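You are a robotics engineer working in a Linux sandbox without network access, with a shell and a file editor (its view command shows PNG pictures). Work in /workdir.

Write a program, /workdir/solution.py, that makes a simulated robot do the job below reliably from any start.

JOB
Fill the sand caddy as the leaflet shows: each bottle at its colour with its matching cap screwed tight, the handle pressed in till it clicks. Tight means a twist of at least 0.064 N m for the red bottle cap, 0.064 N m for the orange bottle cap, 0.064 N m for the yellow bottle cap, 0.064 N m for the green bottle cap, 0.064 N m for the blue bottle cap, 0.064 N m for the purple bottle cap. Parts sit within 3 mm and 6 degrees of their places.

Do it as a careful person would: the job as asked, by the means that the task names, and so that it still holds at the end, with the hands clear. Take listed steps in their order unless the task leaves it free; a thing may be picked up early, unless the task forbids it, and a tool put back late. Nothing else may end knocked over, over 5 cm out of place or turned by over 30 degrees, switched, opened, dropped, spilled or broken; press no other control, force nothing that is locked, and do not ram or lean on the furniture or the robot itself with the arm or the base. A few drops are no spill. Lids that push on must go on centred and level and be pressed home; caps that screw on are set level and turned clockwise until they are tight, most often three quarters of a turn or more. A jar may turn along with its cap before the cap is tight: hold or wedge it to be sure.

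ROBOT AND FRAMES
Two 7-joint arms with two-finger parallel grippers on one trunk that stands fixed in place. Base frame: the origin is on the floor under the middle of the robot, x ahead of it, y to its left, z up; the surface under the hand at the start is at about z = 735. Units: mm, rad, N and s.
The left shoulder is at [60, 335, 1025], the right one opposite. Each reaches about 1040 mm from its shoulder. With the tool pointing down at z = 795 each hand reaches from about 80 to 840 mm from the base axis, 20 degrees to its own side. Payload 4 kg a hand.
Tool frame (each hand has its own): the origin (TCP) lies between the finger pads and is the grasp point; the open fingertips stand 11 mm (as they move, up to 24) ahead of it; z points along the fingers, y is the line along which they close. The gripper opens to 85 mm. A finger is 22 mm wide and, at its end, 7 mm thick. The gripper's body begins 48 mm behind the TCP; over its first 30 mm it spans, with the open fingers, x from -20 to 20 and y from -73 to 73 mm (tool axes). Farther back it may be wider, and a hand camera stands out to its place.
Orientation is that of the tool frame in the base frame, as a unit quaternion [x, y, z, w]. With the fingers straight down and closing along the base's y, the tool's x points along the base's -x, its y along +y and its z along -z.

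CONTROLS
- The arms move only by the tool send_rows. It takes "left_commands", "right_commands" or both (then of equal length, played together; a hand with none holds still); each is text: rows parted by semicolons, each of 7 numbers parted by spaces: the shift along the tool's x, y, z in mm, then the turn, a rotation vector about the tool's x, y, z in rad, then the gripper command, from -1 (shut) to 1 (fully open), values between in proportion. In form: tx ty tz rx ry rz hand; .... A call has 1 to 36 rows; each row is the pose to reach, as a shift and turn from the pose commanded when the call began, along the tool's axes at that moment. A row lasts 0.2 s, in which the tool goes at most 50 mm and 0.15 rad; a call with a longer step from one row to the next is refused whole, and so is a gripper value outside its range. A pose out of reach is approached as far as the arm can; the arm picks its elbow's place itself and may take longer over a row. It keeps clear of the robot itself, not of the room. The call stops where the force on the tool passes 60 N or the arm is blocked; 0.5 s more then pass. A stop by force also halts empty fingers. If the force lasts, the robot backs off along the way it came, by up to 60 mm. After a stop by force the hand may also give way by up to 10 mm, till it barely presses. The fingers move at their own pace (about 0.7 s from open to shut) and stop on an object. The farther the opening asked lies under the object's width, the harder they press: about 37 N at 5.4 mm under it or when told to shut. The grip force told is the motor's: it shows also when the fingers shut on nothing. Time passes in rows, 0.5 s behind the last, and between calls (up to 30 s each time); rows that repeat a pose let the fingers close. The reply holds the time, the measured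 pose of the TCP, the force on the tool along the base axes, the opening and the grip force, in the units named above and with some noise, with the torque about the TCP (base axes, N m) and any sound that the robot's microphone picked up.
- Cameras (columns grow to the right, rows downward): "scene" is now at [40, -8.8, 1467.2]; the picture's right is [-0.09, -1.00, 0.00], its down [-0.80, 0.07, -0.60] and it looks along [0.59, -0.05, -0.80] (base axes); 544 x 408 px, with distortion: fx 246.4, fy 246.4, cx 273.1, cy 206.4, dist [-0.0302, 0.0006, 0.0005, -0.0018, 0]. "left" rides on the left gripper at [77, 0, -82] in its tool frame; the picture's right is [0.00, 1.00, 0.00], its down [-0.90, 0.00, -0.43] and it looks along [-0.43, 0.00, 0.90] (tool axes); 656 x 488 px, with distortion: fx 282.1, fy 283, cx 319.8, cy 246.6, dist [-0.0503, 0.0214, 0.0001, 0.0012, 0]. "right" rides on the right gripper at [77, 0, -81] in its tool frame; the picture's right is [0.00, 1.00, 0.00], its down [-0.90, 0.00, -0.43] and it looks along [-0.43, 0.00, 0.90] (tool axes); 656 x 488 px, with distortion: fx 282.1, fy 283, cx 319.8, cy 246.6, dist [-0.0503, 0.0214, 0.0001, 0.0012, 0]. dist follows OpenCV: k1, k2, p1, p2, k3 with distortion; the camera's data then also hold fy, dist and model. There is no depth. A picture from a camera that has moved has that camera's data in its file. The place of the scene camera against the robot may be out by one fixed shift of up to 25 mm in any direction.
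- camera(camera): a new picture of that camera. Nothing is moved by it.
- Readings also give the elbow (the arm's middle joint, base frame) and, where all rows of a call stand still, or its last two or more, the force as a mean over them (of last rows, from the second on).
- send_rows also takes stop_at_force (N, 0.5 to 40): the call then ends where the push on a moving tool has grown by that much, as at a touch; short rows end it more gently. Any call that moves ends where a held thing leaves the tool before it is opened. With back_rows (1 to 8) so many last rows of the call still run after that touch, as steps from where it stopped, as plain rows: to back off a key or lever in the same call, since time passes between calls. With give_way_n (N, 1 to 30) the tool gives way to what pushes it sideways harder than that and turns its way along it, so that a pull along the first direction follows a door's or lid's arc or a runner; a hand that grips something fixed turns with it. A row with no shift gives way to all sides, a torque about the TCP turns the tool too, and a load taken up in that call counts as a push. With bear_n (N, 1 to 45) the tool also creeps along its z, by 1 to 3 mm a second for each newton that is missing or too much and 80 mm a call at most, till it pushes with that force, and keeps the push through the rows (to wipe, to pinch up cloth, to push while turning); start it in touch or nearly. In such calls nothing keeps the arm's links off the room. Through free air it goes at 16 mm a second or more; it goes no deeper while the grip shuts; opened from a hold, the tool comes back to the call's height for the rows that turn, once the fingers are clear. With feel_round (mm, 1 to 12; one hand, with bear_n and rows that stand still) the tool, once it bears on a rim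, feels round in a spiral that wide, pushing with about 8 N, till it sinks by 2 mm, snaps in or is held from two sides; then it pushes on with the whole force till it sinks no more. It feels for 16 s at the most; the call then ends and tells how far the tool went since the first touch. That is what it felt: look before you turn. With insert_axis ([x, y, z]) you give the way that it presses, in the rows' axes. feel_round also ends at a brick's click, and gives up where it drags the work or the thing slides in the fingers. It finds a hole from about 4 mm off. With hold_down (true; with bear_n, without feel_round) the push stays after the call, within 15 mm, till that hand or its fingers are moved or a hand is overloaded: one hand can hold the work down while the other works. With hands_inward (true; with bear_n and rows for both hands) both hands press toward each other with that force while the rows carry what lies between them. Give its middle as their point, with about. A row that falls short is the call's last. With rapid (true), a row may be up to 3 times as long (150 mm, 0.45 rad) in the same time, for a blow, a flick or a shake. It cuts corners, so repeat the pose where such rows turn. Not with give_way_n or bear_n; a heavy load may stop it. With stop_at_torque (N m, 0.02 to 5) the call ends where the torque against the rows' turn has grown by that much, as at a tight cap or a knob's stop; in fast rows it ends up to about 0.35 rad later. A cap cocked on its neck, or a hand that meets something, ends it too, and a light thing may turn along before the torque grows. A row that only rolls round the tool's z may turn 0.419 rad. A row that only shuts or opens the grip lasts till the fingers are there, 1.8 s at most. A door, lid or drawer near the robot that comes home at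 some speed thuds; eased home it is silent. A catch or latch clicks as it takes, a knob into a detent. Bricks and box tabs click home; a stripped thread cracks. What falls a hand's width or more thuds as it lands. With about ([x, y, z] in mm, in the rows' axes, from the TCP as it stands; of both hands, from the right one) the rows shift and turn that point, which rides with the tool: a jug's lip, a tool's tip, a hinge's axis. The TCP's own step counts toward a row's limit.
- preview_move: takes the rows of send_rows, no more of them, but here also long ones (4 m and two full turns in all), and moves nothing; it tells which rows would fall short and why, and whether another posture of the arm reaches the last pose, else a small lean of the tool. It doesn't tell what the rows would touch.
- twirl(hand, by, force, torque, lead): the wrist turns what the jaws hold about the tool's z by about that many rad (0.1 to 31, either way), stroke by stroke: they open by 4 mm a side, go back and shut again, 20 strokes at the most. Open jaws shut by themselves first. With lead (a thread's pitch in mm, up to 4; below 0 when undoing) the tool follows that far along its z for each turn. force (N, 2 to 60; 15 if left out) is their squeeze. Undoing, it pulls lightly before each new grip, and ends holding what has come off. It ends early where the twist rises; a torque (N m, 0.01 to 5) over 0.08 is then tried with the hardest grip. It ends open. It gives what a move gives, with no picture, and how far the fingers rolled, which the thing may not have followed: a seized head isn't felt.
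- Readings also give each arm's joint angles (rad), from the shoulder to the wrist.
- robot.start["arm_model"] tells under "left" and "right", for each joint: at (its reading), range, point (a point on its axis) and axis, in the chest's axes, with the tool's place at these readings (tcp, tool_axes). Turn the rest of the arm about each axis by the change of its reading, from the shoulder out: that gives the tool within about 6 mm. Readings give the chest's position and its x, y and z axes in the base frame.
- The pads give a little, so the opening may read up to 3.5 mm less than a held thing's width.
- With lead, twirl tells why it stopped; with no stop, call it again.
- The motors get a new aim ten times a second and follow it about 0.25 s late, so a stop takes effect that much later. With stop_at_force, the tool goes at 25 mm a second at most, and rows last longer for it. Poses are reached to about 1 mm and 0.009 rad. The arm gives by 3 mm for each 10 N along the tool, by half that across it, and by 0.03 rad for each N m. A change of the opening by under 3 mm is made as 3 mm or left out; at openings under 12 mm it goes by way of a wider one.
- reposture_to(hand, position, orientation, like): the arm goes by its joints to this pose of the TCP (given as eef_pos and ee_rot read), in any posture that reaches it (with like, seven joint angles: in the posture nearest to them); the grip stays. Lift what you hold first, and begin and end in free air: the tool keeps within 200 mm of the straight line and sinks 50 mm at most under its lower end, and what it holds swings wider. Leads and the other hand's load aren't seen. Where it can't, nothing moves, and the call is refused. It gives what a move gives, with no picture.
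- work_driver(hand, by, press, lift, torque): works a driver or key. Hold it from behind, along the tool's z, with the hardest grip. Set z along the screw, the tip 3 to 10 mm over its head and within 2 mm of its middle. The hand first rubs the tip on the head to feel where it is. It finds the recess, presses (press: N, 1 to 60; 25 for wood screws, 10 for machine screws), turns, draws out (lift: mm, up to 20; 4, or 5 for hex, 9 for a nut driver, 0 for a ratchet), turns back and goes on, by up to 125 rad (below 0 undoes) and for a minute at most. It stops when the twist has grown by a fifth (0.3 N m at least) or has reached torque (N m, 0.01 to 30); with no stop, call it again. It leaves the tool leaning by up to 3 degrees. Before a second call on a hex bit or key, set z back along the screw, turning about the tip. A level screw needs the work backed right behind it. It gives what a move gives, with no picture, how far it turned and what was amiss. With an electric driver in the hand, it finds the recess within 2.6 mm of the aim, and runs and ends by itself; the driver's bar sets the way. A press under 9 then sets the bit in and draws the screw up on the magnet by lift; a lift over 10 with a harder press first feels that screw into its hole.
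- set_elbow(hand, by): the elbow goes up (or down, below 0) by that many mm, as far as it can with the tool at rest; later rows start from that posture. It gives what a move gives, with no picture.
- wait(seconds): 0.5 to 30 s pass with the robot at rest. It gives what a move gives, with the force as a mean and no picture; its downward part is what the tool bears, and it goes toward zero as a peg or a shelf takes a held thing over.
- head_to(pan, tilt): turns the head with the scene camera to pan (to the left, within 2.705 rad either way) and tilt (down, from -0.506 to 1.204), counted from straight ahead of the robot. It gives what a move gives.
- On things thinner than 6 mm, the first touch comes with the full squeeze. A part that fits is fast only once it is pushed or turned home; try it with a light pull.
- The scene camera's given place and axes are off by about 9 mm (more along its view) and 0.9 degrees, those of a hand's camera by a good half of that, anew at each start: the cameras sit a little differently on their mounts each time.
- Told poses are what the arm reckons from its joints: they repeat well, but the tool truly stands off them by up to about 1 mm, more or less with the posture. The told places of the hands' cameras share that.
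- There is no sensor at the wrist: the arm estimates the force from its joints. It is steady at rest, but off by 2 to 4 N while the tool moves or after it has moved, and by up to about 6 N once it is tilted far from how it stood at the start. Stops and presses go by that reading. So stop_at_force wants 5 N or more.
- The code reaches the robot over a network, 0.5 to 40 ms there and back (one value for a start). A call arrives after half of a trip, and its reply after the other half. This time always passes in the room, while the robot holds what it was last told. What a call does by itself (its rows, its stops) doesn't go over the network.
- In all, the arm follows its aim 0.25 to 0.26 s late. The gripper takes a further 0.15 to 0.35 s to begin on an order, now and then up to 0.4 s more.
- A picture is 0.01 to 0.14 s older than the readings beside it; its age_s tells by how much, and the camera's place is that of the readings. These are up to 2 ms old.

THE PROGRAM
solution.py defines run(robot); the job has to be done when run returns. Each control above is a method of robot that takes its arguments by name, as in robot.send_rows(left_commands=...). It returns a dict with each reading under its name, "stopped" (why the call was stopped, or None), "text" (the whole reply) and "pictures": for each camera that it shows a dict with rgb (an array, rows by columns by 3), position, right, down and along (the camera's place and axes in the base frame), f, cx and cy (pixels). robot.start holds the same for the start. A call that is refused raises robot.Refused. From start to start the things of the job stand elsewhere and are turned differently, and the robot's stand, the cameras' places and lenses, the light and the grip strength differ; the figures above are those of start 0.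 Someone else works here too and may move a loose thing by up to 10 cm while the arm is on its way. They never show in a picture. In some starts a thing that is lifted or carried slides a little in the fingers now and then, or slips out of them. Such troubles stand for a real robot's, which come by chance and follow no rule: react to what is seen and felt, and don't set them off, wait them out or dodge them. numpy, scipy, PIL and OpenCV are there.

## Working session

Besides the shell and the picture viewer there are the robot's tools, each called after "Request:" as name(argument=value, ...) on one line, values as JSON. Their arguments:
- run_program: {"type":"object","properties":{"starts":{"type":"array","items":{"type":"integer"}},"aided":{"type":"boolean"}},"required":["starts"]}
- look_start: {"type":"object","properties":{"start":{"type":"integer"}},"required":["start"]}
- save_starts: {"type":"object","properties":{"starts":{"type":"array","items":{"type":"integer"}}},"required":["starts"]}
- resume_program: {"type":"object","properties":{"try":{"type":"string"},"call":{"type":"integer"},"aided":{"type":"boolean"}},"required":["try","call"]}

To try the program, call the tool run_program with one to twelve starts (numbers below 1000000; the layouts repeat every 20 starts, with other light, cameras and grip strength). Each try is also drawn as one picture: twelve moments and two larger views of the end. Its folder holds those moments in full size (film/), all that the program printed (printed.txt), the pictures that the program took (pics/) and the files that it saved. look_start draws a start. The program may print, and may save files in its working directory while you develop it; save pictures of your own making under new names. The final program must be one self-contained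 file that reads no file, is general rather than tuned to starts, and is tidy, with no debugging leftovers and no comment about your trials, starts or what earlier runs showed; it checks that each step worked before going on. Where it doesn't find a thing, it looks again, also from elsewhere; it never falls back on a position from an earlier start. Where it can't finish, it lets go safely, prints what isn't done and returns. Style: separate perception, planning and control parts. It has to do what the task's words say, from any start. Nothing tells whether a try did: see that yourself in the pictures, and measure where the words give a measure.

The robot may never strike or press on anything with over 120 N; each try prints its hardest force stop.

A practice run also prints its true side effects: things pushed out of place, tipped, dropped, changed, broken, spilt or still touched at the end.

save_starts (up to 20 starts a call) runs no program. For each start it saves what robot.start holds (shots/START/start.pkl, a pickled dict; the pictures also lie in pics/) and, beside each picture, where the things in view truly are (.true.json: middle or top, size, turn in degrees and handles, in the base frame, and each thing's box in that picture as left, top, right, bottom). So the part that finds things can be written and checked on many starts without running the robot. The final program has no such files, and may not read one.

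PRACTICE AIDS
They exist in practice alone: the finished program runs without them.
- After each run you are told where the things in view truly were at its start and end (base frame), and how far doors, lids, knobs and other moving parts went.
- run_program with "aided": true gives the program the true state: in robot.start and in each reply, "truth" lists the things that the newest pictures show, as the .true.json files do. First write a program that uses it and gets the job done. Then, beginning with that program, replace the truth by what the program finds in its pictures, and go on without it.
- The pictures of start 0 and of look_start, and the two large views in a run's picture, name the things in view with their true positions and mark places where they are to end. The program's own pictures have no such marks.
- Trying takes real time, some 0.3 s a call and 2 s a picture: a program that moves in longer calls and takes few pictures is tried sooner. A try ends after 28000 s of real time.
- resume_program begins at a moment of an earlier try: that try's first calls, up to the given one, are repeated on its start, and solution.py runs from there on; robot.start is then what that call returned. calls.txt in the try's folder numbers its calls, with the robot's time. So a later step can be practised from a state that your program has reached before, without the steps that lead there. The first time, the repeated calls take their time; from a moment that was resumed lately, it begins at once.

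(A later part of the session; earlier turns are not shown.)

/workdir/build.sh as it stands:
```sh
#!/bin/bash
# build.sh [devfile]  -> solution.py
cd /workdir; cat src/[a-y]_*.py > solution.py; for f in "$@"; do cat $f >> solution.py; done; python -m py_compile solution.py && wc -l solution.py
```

```bash
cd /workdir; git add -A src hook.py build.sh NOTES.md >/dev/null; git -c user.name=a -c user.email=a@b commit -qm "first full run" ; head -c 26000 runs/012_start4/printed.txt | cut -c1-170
```

```text
[   0    0.0] take_stock
[  10   27.0]   find_large -> caddy True [556.2 -23.3 749. ] up1.00 h-116 err[ 4.2 -5.3 -0. ] tilt0.0
[  10   27.0]   find_large -> leaflet True [867.7 -59.8 874.3] up1.00 h-14
[  20   48.0]  calibrate -> left [ 1.7 -3.  -7.5] [-0.2  0.7  0.1] caddy [552.  -17.6 749. ] up1.00 h-116 err[-0.   0.4  0. ] tilt0.0 cpu1.5
[  31   69.9]   find_large -> caddy True [556.  -21.3 749. ] up1.00 h-116 err[ 4.  -3.3 -0. ] tilt0.0
[  43   95.1]  calibrate -> right [-0.7 -0.3 -8.4] [0.3 0.4 0.4] caddy [551.9 -17.8 749. ] up1.00 h-116 err[-0.1  0.2  0. ] tilt0.0 cpu1.1
[  43   95.1]  find_large -> leaflet True [864.3 -58.6 874.3] up1.00 h-14
[  43   95.1]  find_large -> parts board True [ 595.7 -270.4  752. ] up1.00 h0
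[  43   95.1]  find_large -> bottle board True [579.3 217.2 739.5] up1.00 h-0
[  57  125.7]  survey -> [ 595.7 -270.4  735. ] hints ((handle [ 670.4 -342.7  805.4])) cpu7.8
[  72  163.0]  survey -> [579.2 217.  735. ] hints () cpu3.4
[  87  194.9]  survey -> [579.1 217.7 735. ] hints () cpu5.1
[ 103  231.2]  survey -> [ 595.6 -271.3  735. ] hints ((handle [ 670.8 -342.9  808.7])) cpu5.4
Trying to find the handle: the right arm did not get there: it fell short.
[ 131  289.6]  survey -> [579.2 217.4 735. ] hints () cpu5.2
[ 147  326.2]  survey -> [ 595.6 -270.4  735. ] hints () cpu4.7
[ 147  326.2] take_stock -> 
      caddy          [551.9 -17.8 749. ] up1.00 h-116 err[-0.1  0.2  0. ] tilt0.0
      leaflet        [862.3 -59.  874.3] up1.00 h-14
      parts board    [ 595.8 -270.9  752. ] up1.00 h0
      bottle board   [579.2 217.  739.5] up1.00 h-0
      red bottle     [687.1 243.2 781.9] up1.00 h48 err[ 0.1  0.2 -0.1] tilt0.0
      orange bottle  [485.9 198.5 781.7] up1.00 h37 err[-0.1  0.5 -0.3] tilt0.0
      yellow bottle  [609.2 260.9 782.2] up1.00 h72 err[ 0.2 -0.1  0.2] tilt0.0
      green bottle   [657.1 176.2 782.1] up1.00 h0 err[0.1 0.2 0.1] tilt0.0
      blue bottle    [490.9 295.9 781.6] up1.00 h-1 err[-0.1  0.9 -0.4] tilt0.0
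      purple bottle  [583.2 150.7 782.2] up1.00 h75 err[ 0.2 -0.3  0.2] tilt0.0
      red cap        LOST true [ 498. -270.  753.]
      orange cap     LOST true [ 575. -374.  753.]
      yellow cap     LOST true [ 569. -209.  753.]
      green cap      LOST true [ 472. -217.  753.]
      blue cap       LOST true [ 493. -336.  753.]
      purple cap     LOST true [ 550. -301.  753.]
      brush          LOST true [ 651. -299.  799.]
      spoon          LOST true [ 654. -262.  797.]
      funnel         LOST true [ 658. -207.  779.]
      handle         [ 647.7 -354.2  813. ] up1.00 h85 cpu37.6
[ 147  326.2] install red bottle
[ 147  326.2]  pick red bottle
[ 147  326.2]   picking -> (<left [687.1 243.2 806.2] lean0 o52 c0.0> <hold [ 0.  0. 62.] lean0 w34>)
[ 150  336.6]   track -> red bottle True [687.1 242.8 781.8] up1.00 h48 err[ 0.1 -0.2 -0.2] tilt0.0
[ 150  336.6]   close_on left red bottle <hold [ 0.  0. 62.] lean0 w34> [687.1 242.8 806.1]
[ 152  340.1]    feel -> short 0.9 f [0.1 0.5 1.4]
[ 153  341.9]    grip -> width 34.1 force 29.7
[ 154  343.3]  set_in left <left [627.4  19.1 804. ] lean0 o52 c0.0>
[ 158  347.3]    in_hand -> red bottle rating 0.84 moved [-0.5 -0.1 -0.5] turned [ 0.  -0.2  0. ]
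[ 158  347.3]   line_up -> red bottle home [627.6  18.9 803.5] caddy [551.7 -17.7 749. ] up1.00 h-116 err[-0.3  0.3 -0. ] tilt0.0
[ 160  348.2]    in_hand -> red bottle rating 0.90 moved [ 0.2  0.2 -0.1] turned [-0.1  0.2  0.1]
[ 160  348.2]   line_up -> red bottle home [627.8  18.8 803.4] caddy [552. -18. 749.] up1.00 h-116 err[-0.  0. -0.] tilt0.0
[ 162  352.7]      ~ send_rows stopped in row 15 (left hand): the force on the tool changed by as much as was asked; the commanded pose now lies on the row's line, as far
[ 162  352.7]   feel -> short 5.0 f [-0.1 -0.5  1.3]
[ 165  355.5]  inspect -> red bottle -0.37 [627.9  19.2 779.4] up1.00 h154 err[-0.1  0.2 -0.6] tilt0.0
[ 165  355.5] install orange bottle
[ 165  355.5]  pick orange bottle
[ 165  355.5]   picking -> (<left [485.9 198.5 806. ] lean0 o52 c0.0> <hold [ 0.  0. 62.] lean0 w34>)
[ 167  357.4]   track -> orange bottle True [485.7 198.6 781.5] up1.00 h38 err[-0.3  0.6 -0.5] tilt0.0
[ 167  357.4]   close_on left orange bottle <hold [ 0.  0. 62.] lean0 w34> [485.7 198.6 805.8]
[ 169  360.7]    feel -> short 0.4 f [ 1.4  1.2 -1.1]
[ 170  362.5]    grip -> width 34.1 force 29.3
[ 171  363.8]  set_in left <left [598.9 -40.2 804. ] lean0 o52 c0.0>
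[ 174  366.9]    in_hand -> orange bottle rating 0.85 moved [ 0.5  0.1 -0.2] turned [-0.1  0.3  0.1]
[ 174  366.9]   line_up -> orange bottle home [598.5 -39.8 803.8] caddy [552.  -17.5 749. ] up1.00 h-116 err[ 0.   0.5 -0. ] tilt0.0
[ 176  368.0]    in_hand -> orange bottle rating 0.93 moved [ 0.1  0.2 -0.2] turned [-0.2 -0.1  0. ]
[ 176  368.0]   line_up -> orange bottle home [598.1 -39.7 803.6] caddy [551.7 -17.6 749. ] up1.00 h-116 err[-0.3  0.4 -0. ] tilt0.0
[ 178  372.6]      ~ send_rows stopped in row 15 (left hand): the force on the tool changed by as much as was asked; the commanded pose now lies on the row's line, as far
[ 178  372.6]   feel -> short 5.4 f [0.5 1.1 1.1]
[ 181  375.6]  inspect -> orange bottle 0.11 [598.9 -40.2 779.9] up1.00 h154 err[-0.1 -0.2 -0.1] tilt0.0
[ 181  375.6] install yellow bottle
[ 181  375.6]  pick yellow bottle
[ 181  375.6]   picking -> (<left [609.2 260.9 806.4] lean0 o52 c0.0> <hold [ 0.  0. 62.] lean0 w34>)
[ 183  377.8]   track -> yellow bottle True [609.2 260.9 781.9] up1.00 h72 err[ 0.2 -0.1 -0.1] tilt0.0
[ 183  377.8]   close_on left yellow bottle <hold [ 0.  0. 62.] lean0 w34> [609.2 260.9 806.1]
[ 185  381.3]    feel -> short 0.9 f [-0.9  0.5  0.1]
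[ 186  382.4]    grip -> width 34.1 force 29.5
[ 187  383.7]  set_in left <left [569.7 -99.7 804. ] lean0 o52 c0.0>
[ 191  388.4]    in_hand -> yellow bottle rating 0.88 moved [ 1.2  0.3 -0.3] turned [-0.1  0.1  0. ]
[ 191  388.4]   line_up -> yellow bottle home [568.7 -98.7 803.7] caddy [551.6 -17.4 749. ] up1.00 h-116 err[-0.4  0.6 -0. ] tilt0.0
[ 193  389.5]    in_hand -> yellow bottle rating 0.90 moved [ 0.1  0.2 -0.3] turned [-0.  -0.3 -0. ]
[ 193  389.5]   line_up -> yellow bottle home [568.7 -98.8 803.4] caddy [551.7 -17.7 749. ] up1.00 h-116 err[-0.3  0.3 -0. ] tilt0.0
[ 195  394.4]      ~ send_rows stopped in row 16 (left hand): the force on the tool changed by as much as was asked; the commanded pose now lies on the row's line, as far
[ 195  394.4]   feel -> short 6.3 f [ 0.4  0.7 -0.7]
[ 198  397.2]  inspect -> yellow bottle 0.36 [570.4 -99.9 780.1] up1.00 h154 err[0.4 0.1 0.1] tilt0.0
[ 198  397.2] install red cap
[ 198  397.2]  pick red cap
[ 213  425.4]   survey -> [579.2 217.  735. ] hints () cpu8.4
[ 229  464.9]   survey -> [ 595.8 -270.9  735. ] hints () cpu8.2
[ 229  464.9]   picking -> (<right [ 498.4 -269.8  770.5] lean0 o46 c0.0> <hold [ 0.  0. 27.] lean0 w29>)
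[ 231  477.1]   track -> red cap True [ 498.5 -269.9  752.5] up1.00 h-0 err[ 0.5  0.1 -0.5] tilt0.0
[ 231  477.1]   close_on right red cap <hold [ 0.  0. 27.] lean0 w29> [ 498.5 -269.9  770.5]
[ 233  480.4]    feel -> short 0.5 f [0.5 0.1 1.1]
[ 234  482.0]    grip -> width 28.5 force 29.2
[ 235  483.3]  set_in right <right [627.4  19.2 836.4] lean0 o46 c0.2>
[ 238  486.9]    in_hand -> red cap rating 1.07 moved [-0.5  0.1 -0. ] turned [-0.   0.2  0. ]
[ 238  486.9]   line_up -> red cap home [628.4  19.4 836.4] caddy [552.  -18.2 749. ] up1.00 h-116 err[ 0.  -0.2 -0. ] tilt0.0
[ 240  487.8]    in_hand -> red cap rating 1.08 moved [-0.1 -0.1 -0. ] turned [-0.   0.4  0. ]
[ 240  487.8]   line_up -> red cap home [628.5  19.6 836.4] caddy [551.8 -18.  749. ] up1.00 h-116 err[-0.2 -0.  -0. ] tilt0.0
[ 242  491.2]      ~ send_rows stopped in row 9 (right hand): the force on the tool changed by as much as was asked; the commanded pose now lies on the row's line, as far
[ 242  491.2]   feel -> short 4.2 f [0.1 0.  1.7]
[ 244  494.2]  screw_on red cap
[ 245  494.2]   inspect -> red cap -0.19 [628.2  19.3 818.2] up1.00 h-0 err[0.2 0.3 0.2] tilt0.0
[ 247  497.5]   feel -> short 0.2 f [1.4 0.8 1.8]
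[ 248  563.4]      ~ twirl the twist at the wrist rose to the torque asked for 
[ 248  563.4]   twirl -> (12.44 True)
[ 250  564.3]   inspect -> red cap -5.35 [627.5  19.6 813. ] up1.00 h-0 err[0.5 0.6 1. ] tilt0.0
[ 250  564.3] install orange cap
[ 250  564.3]  pick orange cap
[ 250  564.3]   picking -> (<right [ 574.8 -374.1  770.5] lean0 o46 c0.0> <hold [ 0.  0. 27.] lean0 w29>)
[ 253  568.3]   track -> orange cap True [ 574.7 -374.2  752.5] up1.00 h0 err[-0.3 -0.2 -0.5] tilt0.0
[ 253  568.3]   close_on right orange cap <hold [ 0.  0. 27.] lean0 w29> [ 574.7 -374.2  770.5]
[ 255  571.8]    feel -> short 1.0 f [-0.6 -0.4  1.4]
[ 256  573.7]    grip -> width 28.8 force 29.6
[ 257  575.0]  set_in right <right [598.6 -40.3 836.4] lean0 o46 c0.2>
[ 260  578.4]    in_hand -> orange cap rating 1.18 moved [-0.   0.2  0.1] turned [ 0.   0.6 -0. ]
[ 260  578.4]   line_up -> orange cap home [599.2 -39.4 836.5] caddy [551.5 -17.4 749. ] up1.00 h-116 err[-0.5  0.6 -0. ] tilt0.0
[ 262  579.3]    in_hand -> orange cap rating 1.18 moved [-0.2  0.   0.2] turned [ 0.   0.3 -0. ]
[ 262  579.3]   line_up -> orange cap home [599.7 -39.5 836.7] caddy [551.8 -17.7 749. ] up1.00 h-116 err[-0.2  0.3 -0. ] tilt0.0
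[ 264  582.8]      ~ send_rows stopped in row 9 (right hand): the force on the tool changed by as much as was asked; the commanded pose now lies on the row's line, as far
[ 264  582.8]   feel -> short 4.5 f [ 0.4 -0.8  1.5]
[ 266  585.7]  screw_on orange cap
[ 267  585.7]   inspect -> orange cap 0.10 [598.9 -39.9 818.5] up1.00 h-0 err[-0.1  0.1  0.5] tilt0.0
[ 269  588.7]   feel -> short 1.1 f [0.1 0.  0. ]
[ 270  654.5]      ~ twirl the twist at the wrist rose to the torque asked for 
[ 270  654.5]   twirl -> (12.51 True)
[ 272  655.5]   inspect -> orange cap -5.15 [599.1 -39.9 813.2] up1.00 h0 err[1.1 0.1 1.2] tilt0.0
[ 272  655.5] install yellow cap
[ 272  655.5]  pick yellow cap
[ 272  655.5]   picking -> (<right [ 569.1 -209.3  770.4] lean0 o46 c0.0> <hold [ 0.  0. 27.] lean0 w29>)
[ 274  657.3]   track -> yellow cap True [ 569.1 -209.6  752.5] up1.00 h0 err[ 0.1 -0.6 -0.5] tilt0.0
[ 274  657.3]   close_on right yellow cap <hold [ 0.  0. 27.] lean0 w29> [ 569.1 -209.6  770.5]
[ 276  660.8]    feel -> short 0.7 f [-0.6 -0.7  1. ]
[ 277  662.6]    grip -> width 28.5 force 29.8
[ 278  663.9]  set_in right <right [570.  -99.7 836.4] lean0 o46 c0.3>
[ 281  666.1]    in_hand -> yellow cap rating 1.17 moved [-0.7  0.2  0.3] turned [ 0.   0.6 -0. ]
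[ 281  666.1]   line_up -> yellow cap home [571.2 -99.2 836.6] caddy [551.8 -17.5 749. ] up1.00 h-116 err[-0.2  0.5 -0. ] tilt0.0
[ 283  667.1]    in_hand -> yellow cap rating 1.21 moved [-0.2  0.   0.3] turned [ 0.   0.5 -0. ]
[ 283  667.1]   line_up -> yellow cap home [571.3 -99.  836.9] caddy [551.5 -17.5 749. ] up1.00 h-116 err[-0.5  0.5 -0. ] tilt0.0
[ 285  670.5]      ~ send_rows stopped in row 9 (right hand): the force on the tool changed by as much as was asked; the commanded pose now lies on the row's line, as far
[ 285  670.5]   feel -> short 5.0 f [-0.3  0.8  1.5]
[ 287  673.4]  screw_on yellow cap
[ 288  673.4]   inspect -> yellow cap 0.65 [570.1 -99.9 819. ] up1.00 h-0 err[0.1 0.1 1. ] tilt0.0
[ 290  676.5]   feel -> short 0.8 f [ 0.9 -0.1  0.5]
[ 291  733.2]      ~ twirl the twist at the wrist rose to the torque asked for 
[ 291  733.2]   twirl -> (12.08 True)
[ 293  734.1]   inspect -> yellow cap -5.89 [569.7 -99.5 812.5] up1.00 h-0 err[-0.3 -0.5  0.5] tilt0.0
[ 293  734.1] install green bottle
[ 293  734.1]  pick green bottle
[ 293  734.1]   picking -> (<left [657.  176.  806.6] lean0 o52 c0.0> <hold [ 0.  0. 62.] lean0 w34>)
[ 296  741.1]   track -> green bottle True [657.6 176.  782. ] up1.00 h0 err[ 0.6 -0.   0. ] tilt0.0
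[ 296  741.1]   close_on left green bottle <hold [ 0.  0. 62.] lean0 w34> [657.6 176.  806.3]
[ 298  744.6]    feel -> short 0.4 f [0.  0.9 0.8]
[ 299  746.2]    grip -> width 34.1 force 29.2
[ 300  747.6]  set_in left <left [533.5  64.5 804. ] lean0 o52 c0.0>
[ 304  751.1]    in_hand -> green bottle rating 0.63 moved [0. 0. 0.] turned [0. 1. 0.]
[ 304  751.1]   line_up -> green bottle home [533.9  64.5 804. ] caddy [551.6 -17.4 749. ] up1.00 h-116 err[-0.4  0.6 -0. ] tilt0.0
[ 306  752.2]    in_hand -> green bottle rating 0.63 moved [-0.6 -0.   0. ] turned [ 0. -1. -0.]
[ 306  752.2]   line_up -> green bottle home [534.2  64.2 804.1] caddy [551.8 -17.7 749. ] up1.00 h-116 err[-0.2  0.3 -0. ] tilt0.0
[ 308  756.8]      ~ send_rows stopped in row 15 (left hand): the force on the tool changed by as much as was asked; the commanded pose now lies on the row's line, as far
[ 308  756.8]   feel -> short 4.9 f [ 0.6 -0.1  1.5]
[ 311  759.7]  inspect -> green bottle 0.22 [533.7  64.1 780. ] up1.00 h154 err[-0.3  0.1 -0. ] tilt0.0
[ 311  759.7] install blue bottle
[ 311  759.7]  pick blue bottle
[ 311  759.7]   picking -> (<left [490.7 295.9 806.2] lean0 o52 c0.0> <hold [ 0.  0. 62.] lean0 w34>)
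[ 313  761.7]   track -> blue bottle True [491.  295.7 781.7] up1.00 h-2 err[-0.   0.7 -0.3] tilt0.0
[ 313  761.7]   close_on left blue bottle <hold [ 0.  0. 62.] lean0 w34> [491.  295.7 805.9]
[ 315  765.2]    feel -> short 0.9 f [ 0.5  1.  -0.3]
[ 316  766.8]    grip -> width 34.1 force 29.4
[ 317  768.1]  set_in left <left [504.9   5.1 804. ] lean0 o52 c0.0>
[ 320  771.2]    in_hand -> blue bottle rating 0.78 moved [0.  0.3 0.2] turned [-0.2  0.3  0.1]
[ 320  771.2]   line_up -> blue bottle home [505.2   5.1 804.2] caddy [551.8 -17.7 749. ] up1.00 h-116 err[-0.2  0.3 -0. ] tilt0.0
[ 322  772.4]    in_hand -> blue bottle rating 0.76 moved [-0.1  0.2  0.1] turned [-0.2 -0.   0. ]
[ 322  772.4]   line_up -> blue bottle home [505.2   5.2 804.3] caddy [551.7 -17.6 749. ] up1.00 h-116 err[-0.3  0.4 -0. ] tilt0.0
[ 324  777.1]      ~ send_rows stopped in row 15 (left hand): the force on the tool changed by as much as was asked; the commanded pose now lies on the row's line, as far
[ 324  777.1]   feel -> short 4.7 f [-1.3  1.   0.7]
[ 327  780.0]  inspect -> blue bottle 0.54 [505.2   5.2 780.3] up1.00 h154 err[ 0.2 -0.8  0.3] tilt0.0
[ 327  780.0] install purple bottle
[ 327  780.0]  pick purple bottle
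[ 327  780.0]   picking -> (<left [583.  150.7 806.5] lean0 o52 c0.0> <hold [ 0.  0. 62.] lean0 w34>)
[ 329  781.6]   track -> purple bottle True [583.2 150.4 781.9] up1.00 h76 err[ 0.2 -0.6 -0.1] tilt0.0
[ 329  781.6]   close_on left purple bottle <hold [ 0.  0. 62.] lean0 w34> [583.2 150.4 806.1]
[ 331  784.9]    feel -> short 0.8 f [ 0.3 -0.2 -0.2]
[ 332  786.0]    grip -> width 34.1 force 30.1
[ 333  787.4]  set_in left <left [476.3 -54.5 804. ] lean0 o52 c0.0>
[ 337  791.0]    in_hand -> purple bottle rating 0.62 moved [0.4 0.3 0.1] turned [ 0.1  0.2 -0. ]
[ 337  791.0]   line_up -> purple bottle home [476.3 -54.1 804.1] caddy [551.9 -17.6 749. ] up1.00 h-116 err[-0.1  0.4 -0. ] tilt0.0
[ 339  792.1]    in_hand -> purple bottle rating 0.66 moved [ 0.   0.3 -0. ] turned [-0.1  0.   0. ]
[ 339  792.1]   line_up -> purple bottle home [476.4 -53.8 804.1] caddy [552.  -17.7 749. ] up1.00 h-116 err[-0.   0.3 -0. ] tilt0.0
[ 341  796.5]      ~ send_rows stopped in row 14 (left hand): the force on the tool changed by as much as was asked; the commanded pose now lies on the row's line, as far
[ 341  796.5]   feel -> short 5.1 f [0.2 0.2 1.4]
[ 344  799.3]  inspect -> purple bottle 0.68 [476.8 -54.4 780.4] up1.00 h154 err[ 0.8 -0.4  0.4] tilt0.0
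[ 344  799.3] install green cap
[ 344  799.3]  pick green cap
[ 344  799.3]   picking -> (<right [ 472.  -216.6  770.3] lean0 o46 c0.0> <hold [ 0.  0. 27.] lean0 w29>)
[ 347  805.6]   track -> green cap True [ 472.2 -216.9  752.3] up1.00 h0 err[ 0.2  0.1 -0.7] tilt0.0
[ 347  805.6]   close_on right green cap <hold [ 0.  0. 27.] lean0 w29> [ 472.2 -216.9  770.3]
[ 349  809.0]    feel -> short 0.8 f [-0.3  0.3  0.4]
[ 350  810.4]    grip -> width 28.5 force 29.5
[ 351  811.7]  set_in right <right [533.7  64.6 836.4] lean0 o46 c0.3>
[ 355  816.1]    in_hand -> green cap rating 1.11 moved [-0.4  0.3 -0.4] turned [-0.   3.6 -0. ]
[ 355  816.1]   line_up -> green cap home [534.8  65.1 835.9] caddy [551.7 -17.6 749. ] up1.00 h-116 err[-0.3  0.4 -0. ] tilt0.0
[ 357  817.2]    in_hand -> green cap rating 1.11 moved [-0.   0.1  0. ] turned [ 0.  -0.6 -0. ]
[ 357  817.2]   line_up -> green cap home [534.9  65.  836. ] caddy [551.8 -17.8 749. ] up1.00 h-116 err[-0.2  0.2 -0. ] tilt0.0
[ 359  820.5]      ~ send_rows stopped in row 9 (right hand): the force on the tool changed by as much as was asked; the commanded pose now lies on the row's line, as far
[ 359  820.5]   feel -> short 4.8 f [ 0.6 -0.2  0.7]
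[ 361  823.4]  screw_on green cap
[ 362  823.4]   inspect -> green cap -0.33 [533.6  64.  818.1] up1.00 h-0 err[-0.4 -0.   0.1] tilt0.0
[ 364  826.5]   feel -> short 0.6 f [0.2 1.1 1.4]
[ 365  884.1]      ~ twirl the twist at the wrist rose to the torque asked for 
[ 365  884.1]   twirl -> (11.90 True)
[ 367  885.0]   inspect -> green cap -5.51 [533.3  64.4 812.9] up1.00 h-0 err[ 0.3 -0.6  0.9] tilt0.0
[ 367  885.0] install blue cap
[ 367  885.0]  pick blue cap
[ 367  885.0]   picking -> (<right [ 493.4 -335.8  770.3] lean0 o46 c0.0> <hold [ 0.  0. 27.] lean0 w29>)
[ 369  888.7]   track -> blue cap True [ 493.  -335.6  752.2] up1.00 h0 err[ 0.   0.4 -0.8] tilt0.0
[ 369  888.7]   close_on right blue cap <hold [ 0.  0. 27.] lean0 w29> [ 493.  -335.6  770.2]
[ 371  892.1]    feel -> short 0.6 f [ 0.8 -0.1  1. ]
[ 372  893.7]    grip -> width 28.8 force 29.8
[ 373  895.0]  set_in right <right [504.8   5.1 836.4] lean0 o46 c0.2>
[ 376  898.8]    in_hand -> blue cap rating 1.11 moved [-0.5  0.2  0.2] turned [ 0.  3. -0.]
[ 376  898.8]   line_up -> blue cap home [506.6   6.6 836.6] caddy [552.  -17.6 749. ] up1.00 h-116 err[ 0.   0.4 -0. ] tilt0.0
[ 378  899.6]    in_hand -> blue cap rating 1.08 moved [-0. -0.  0.] turned [ 0.  -0.1 -0. ]
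[ 378  899.6]   line_up -> blue cap home [506.5   6.7 836.6] caddy [551.9 -17.7 749. ] up1.00 h-116 err[-0.1  0.3 -0. ] tilt0.0
[ 380  903.1]      ~ send_rows stopped in row 9 (right hand): the force on the tool changed by as much as was asked; the commanded pose now lies on the row's line, as far
[ 380  903.1]   feel -> short 4.9 f [0.1 0.4 2.1]
[ 382  906.0]  screw_on blue cap
[ 383  906.0]   inspect -> blue cap 0.15 [505.2   5.5 818.5] up1.00 h-0 err[0.2 0.5 0.5] tilt0.0
[ 385  909.0]   feel -> short 0.3 f [-1.   0.9  0.4]
[ 386  966.4]      ~ twirl the twist at the wrist rose to the torque asked for 
[ 386  966.4]   twirl -> (12.08 True)
[ 388  967.3]   inspect -> blue cap -7.57 [505.1   5.6 810.8] up1.00 h0 err[ 0.1  0.6 -1.2] tilt0.0
[ 388  967.3] install purple cap
[ 388  967.3]  pick purple cap
[ 388  967.3]   picking -> (<right [ 550.3 -300.9  770.5] lean0 o46 c0.0> <hold [ 0.  0. 27.] lean0 w29>)
[ 391  972.5]   track -> purple cap True [ 550.5 -301.   752.5] up1.00 h0 err[ 0.5  0.  -0.5] tilt0.0
[ 391  972.5]   close_on right purple cap <hold [ 0.  0. 27.] lean0 w29> [ 550.5 -301.   770.5]
[ 393  975.7]    feel -> short 0.6 f [ 0.1 -0.6  1.3]
[ 394  977.4]    grip -> width 27.9 force 30.0
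[ 395  978.7]  set_in right <right [476.2 -54.4 836.4] lean0 o46 c0.3>
[ 397  980.9]    in_hand -> purple cap rating 1.02 moved [-0.3  0.2  0.2] turned [-0.  -0.5 -0. ]
[ 397  980.9]   line_up -> purple cap home [477.1 -54.1 836.6] caddy [552.  -17.5 749. ] up1.00 h-116 err[-0.   0.5 -0. ] tilt0.0
[ 399  981.8]    in_hand -> purple cap rating 1.05 moved [-0.   0.   0.1] turned [ 0.  -0.2 -0. ]
[ 399  981.8]   line_up -> purple cap home [476.9 -54.2 836.6] caddy [551.9 -17.7 749. ] up1.00 h-116 err[-0.1  0.3 -0. ] tilt0.0
[ 401  985.1]      ~ send_rows stopped in row 9 (right hand): the force on the tool changed by as much as was asked; the commanded pose now lies on the row's line, as far
[ 401  985.1]   feel -> short 4.5 f [-1.   0.1  0.6]
[ 403  987.9]  screw_on purple cap
[ 404  987.9]   inspect -> purple cap -1.11 [476.9 -54.7 817.3] up1.00 h0 err[-0.1 -0.7 -0.7] tilt0.0
[ 406  991.0]   feel -> short 1.0 f [-0.7  0.2  0.7]
[ 407 1047.4]      ~ twirl the twist at the wrist rose to the torque asked for 
[ 407 1047.4]   twirl -> (12.25 True)
[ 409 1048.3]   inspect -> purple cap -6.52 [476.3 -54.6 811.9] up1.00 h0 err[ 0.3  0.4 -0.1] tilt0.0
[ 409 1048.3] install brush
[ 409 1048.3]  pick brush
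[ 409 1048.3]   picking -> (<right [ 651.4 -298.4  817.2] lean3 o24 c0.2> <hold [ 0.  0. 70.] lean0 w7>)
[ 413 1056.4]   track -> brush True [ 651.6 -299.1  799.2] up1.00 h-0 err[ 0.6 -0.1  0.2] tilt3.0
[ 413 1056.4]   close_on right brush <hold [ 0.  0. 70.] lean0 w7> [ 651.7 -298.2  817.2]
[ 415 1059.8]    feel -> short 0.5 f [ 0.3  0.3 -0.3]
[ 416 1061.1]    grip -> width 6.8 force 30.0
[ 417 1062.4]  set_in right <right [514.3 -95.  812. ] lean0 o24 c0.0>
[ 421 1066.6]    in_hand -> brush rating 1.02 moved [-0.2  0.2  0.2] turned [ 0.  -0.2  0. ]
[ 421 1066.6]   line_up -> brush home [514.5 -95.  812.2] caddy [551.9 -17.8 749. ] up1.00 h-116 err[-0.1  0.2 -0. ] tilt0.0
[ 423 1067.7]    in_hand -> brush rating 0.81 moved [-0.   0.   0.2] turned [0.1 0.3 0. ]
[ 423 1067.7]   line_up -> brush home [514.8 -94.8 812.4] caddy [552.1 -17.6 749. ] up1.00 h-116 err[ 0.1  0.4 -0. ] tilt0.0
[ 425 1072.7]      ~ send_rows stopped in row 16 (right hand): the force on the tool changed by as much as was asked; the commanded pose now lies on the row's line, as fa
[ 425 1072.7]   feel -> short 3.8 f [0.4 0.7 0.8]
[ 428 1075.7]  inspect -> brush -1.24 [515.  -95.  792.8] up1.00 h0 err[-0.  -0.  -0.2] tilt0.0
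[ 428 1075.7] install spoon
[ 428 1075.7]  pick spoon
[ 428 1075.7]   picking -> (<right [ 654.5 -261.5  830.8] lean1 o24 c0.1> <hold [ 0.  0. 84.] lean0 w6>)
[ 431 1078.6]   track -> spoon True [ 654.1 -260.9  797.3] up1.00 h85 err[0.1 1.1 0.3] tilt0.0
[ 431 1078.6]   close_on right spoon <hold [ 0.  0. 84.] lean0 w6> [ 654.4 -260.7  830.8]
[ 433 1082.0]    feel -> short 1.0 f [-0.8  0.   0. ]
[ 434 1083.1]    grip -> width 6.5 force 28.5
[ 435 1084.4]  set_in right <right [529.5 -64.4 826. ] lean0 o24 c0.0>
[ 438 1087.2]    in_hand -> spoon rating 0.48 moved [-1.   0.2 -0.2] turned [-0.2 -0.1 -0. ]
[ 438 1087.2]   line_up -> spoon home [529.7 -63.2 825.8] caddy [551.9 -17.2 749. ] up1.00 h-116 err[-0.1  0.8 -0. ] tilt0.0
[ 440 1088.6]    in_hand -> spoon rating 0.41 moved [ 0.2 -0.1  0.1] turned [ 0.2 -0.2  0. ]
[ 440 1088.6]   line_up -> spoon home [529.6 -63.7 825.9] caddy [551.9 -17.4 749. ] up1.00 h-116 err[-0.1  0.6 -0. ] tilt0.0
[ 442 1093.8]      ~ send_rows stopped in row 16 (right hand): the force on the tool changed by as much as was asked; the commanded pose now lies on the row's line, as fa
[ 442 1093.8]   feel -> short 3.2 f [-0.2 -0.3  1.8]
[ 445 1096.6]  inspect -> spoon -0.94 [529.9 -64.3 791.6] up1.00 h-116 err[-0.1 -0.3  0.6] tilt0.0
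[ 445 1096.6] install funnel
[ 445 1096.6]  pick funnel
[ 445 1096.6]   picking -> (<right [ 658.5 -207.1  817.3] lean0 o58 c0.0> <hold [ 0.  0. 70.] lean0 w40>)
[ 447 1099.5]   track -> funnel True [ 658.4 -207.1  778.8] up1.00 h0 err[ 0.4 -0.1 -0.2] tilt0.0
[ 447 1099.5]   close_on right funnel <hold [ 0.  0. 70.] lean0 w40> [ 658.4 -207.1  816.8]
[ 449 1103.1]    feel -> short 0.7 f [-0.2  0.1  1.3]
[ 450 1104.7]    grip -> width 39.1 force 30.1
[ 451 1106.0]  set_in right <right [580.7  41.8 812. ] lean0 o58 c0.0>
[ 454 1108.9]    in_hand -> funnel rating 0.84 moved [-0.6  0.3 -0.1] turned [ 0.  -0.1  0. ]
[ 454 1108.9]   line_up -> funnel home [581.3  42.4 811.9] caddy [552.  -17.4 749. ] up1.00 h-116 err[ 0.   0.6 -0. ] tilt0.0
[ 456 1110.5]    in_hand -> funnel rating 0.95 moved [-0.2 -0.1  0. ] turned [ 0.1 -0.3  0. ]
[ 456 1110.5]   line_up -> funnel home [581.2  42.  812. ] caddy [551.9 -17.8 749. ] up1.00 h-116 err[-0.1  0.2 -0. ] tilt0.0
[ 458 1111.6]    in_hand -> funnel rating 0.96 moved [-0.3 -0.   0.1] turned [ 0.1 -0.2  0. ]
[ 458 1111.6]   line_up -> funnel home [581.4  42.2 812.1] caddy [552.  -17.6 749. ] up1.00 h-116 err[-0.   0.4 -0. ] tilt0.0
[ 460 1112.8]    in_hand -> funnel rating 0.99 moved [-0.3 -0.   0.2] turned [-0.  -0.2  0. ]
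[ 460 1112.8]   line_up -> funnel home [581.4  41.9 812.3] caddy [551.8 -17.9 749. ] up1.00 h-116 err[-0.2  0.1 -0. ] tilt0.0
[ 462 1117.7]   feel -> short 2.8 f [-2.2 -1.9  5.2]
[ 465 1120.9]  inspect -> funnel -1.49 [580.6  42.1 772.5] up1.00 h-0 err[-0.4  0.1 -0.5] tilt0.0
[ 465 1120.9] install handle
[ 465 1120.9]  pick handle
[ 465 1120.9]   picking -> (<right [ 647.8 -354.2  876.1] lean0 o36 c0.1> <hold [  0.   0. 125.] lean0 w18>)
[ 467 1124.4]   track -> handle True [ 647.4 -353.8  812.8] up1.00 h85
[ 467 1124.4]   close_on right handle <hold [  0.   0. 125.] lean0 w18> [ 647.4 -353.8  876.2]
[ 469 1127.7]    feel -> short 0.9 f [0.4 0.3 0.5]
[ 470 1129.0]    grip -> width 20.1 force 30.1
[ 471 1130.4]  set_in right <right [551.8 -17.4 869.4] lean0 o36 c0.0>
[ 474 1134.1]    in_hand -> handle rating 0.69 moved [-0.8  0.6 -0.1] turned [-0.2 -0.4  0.1]
[ 474 1134.1]   line_up -> handle home [551.8 -17.3 869.3] caddy [552.1 -17.7 749. ] up1.00 h-116 err[ 0.1  0.3 -0. ] tilt0.0
[ 476 1135.6]    in_hand -> handle rating 0.72 moved [-0.   0.1 -0. ] turned [-0.   0.1  0. ]
[ 476 1135.6]   line_up -> handle home [551.8 -16.7 869.3] caddy [552.1 -17.3 749. ] up1.00 h-116 err[ 0.1  0.7 -0. ] tilt0.0
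[ 478 1136.9]    in_hand -> handle rating 0.72 moved [-0. -0. -0.] turned [ 0. -0.  0.]
[ 478 1136.9]   line_up -> handle home [551.9 -16.8 869.3] caddy [552.1 -17.4 749. ] up1.00 h-116 err[ 0.1  0.6 -0. ] tilt0.0
[ 480 1141.6]      ~ send_rows stopped in row 14 (right hand): the force on the tool changed by bash: git: command not found
bash: git: command not found
```

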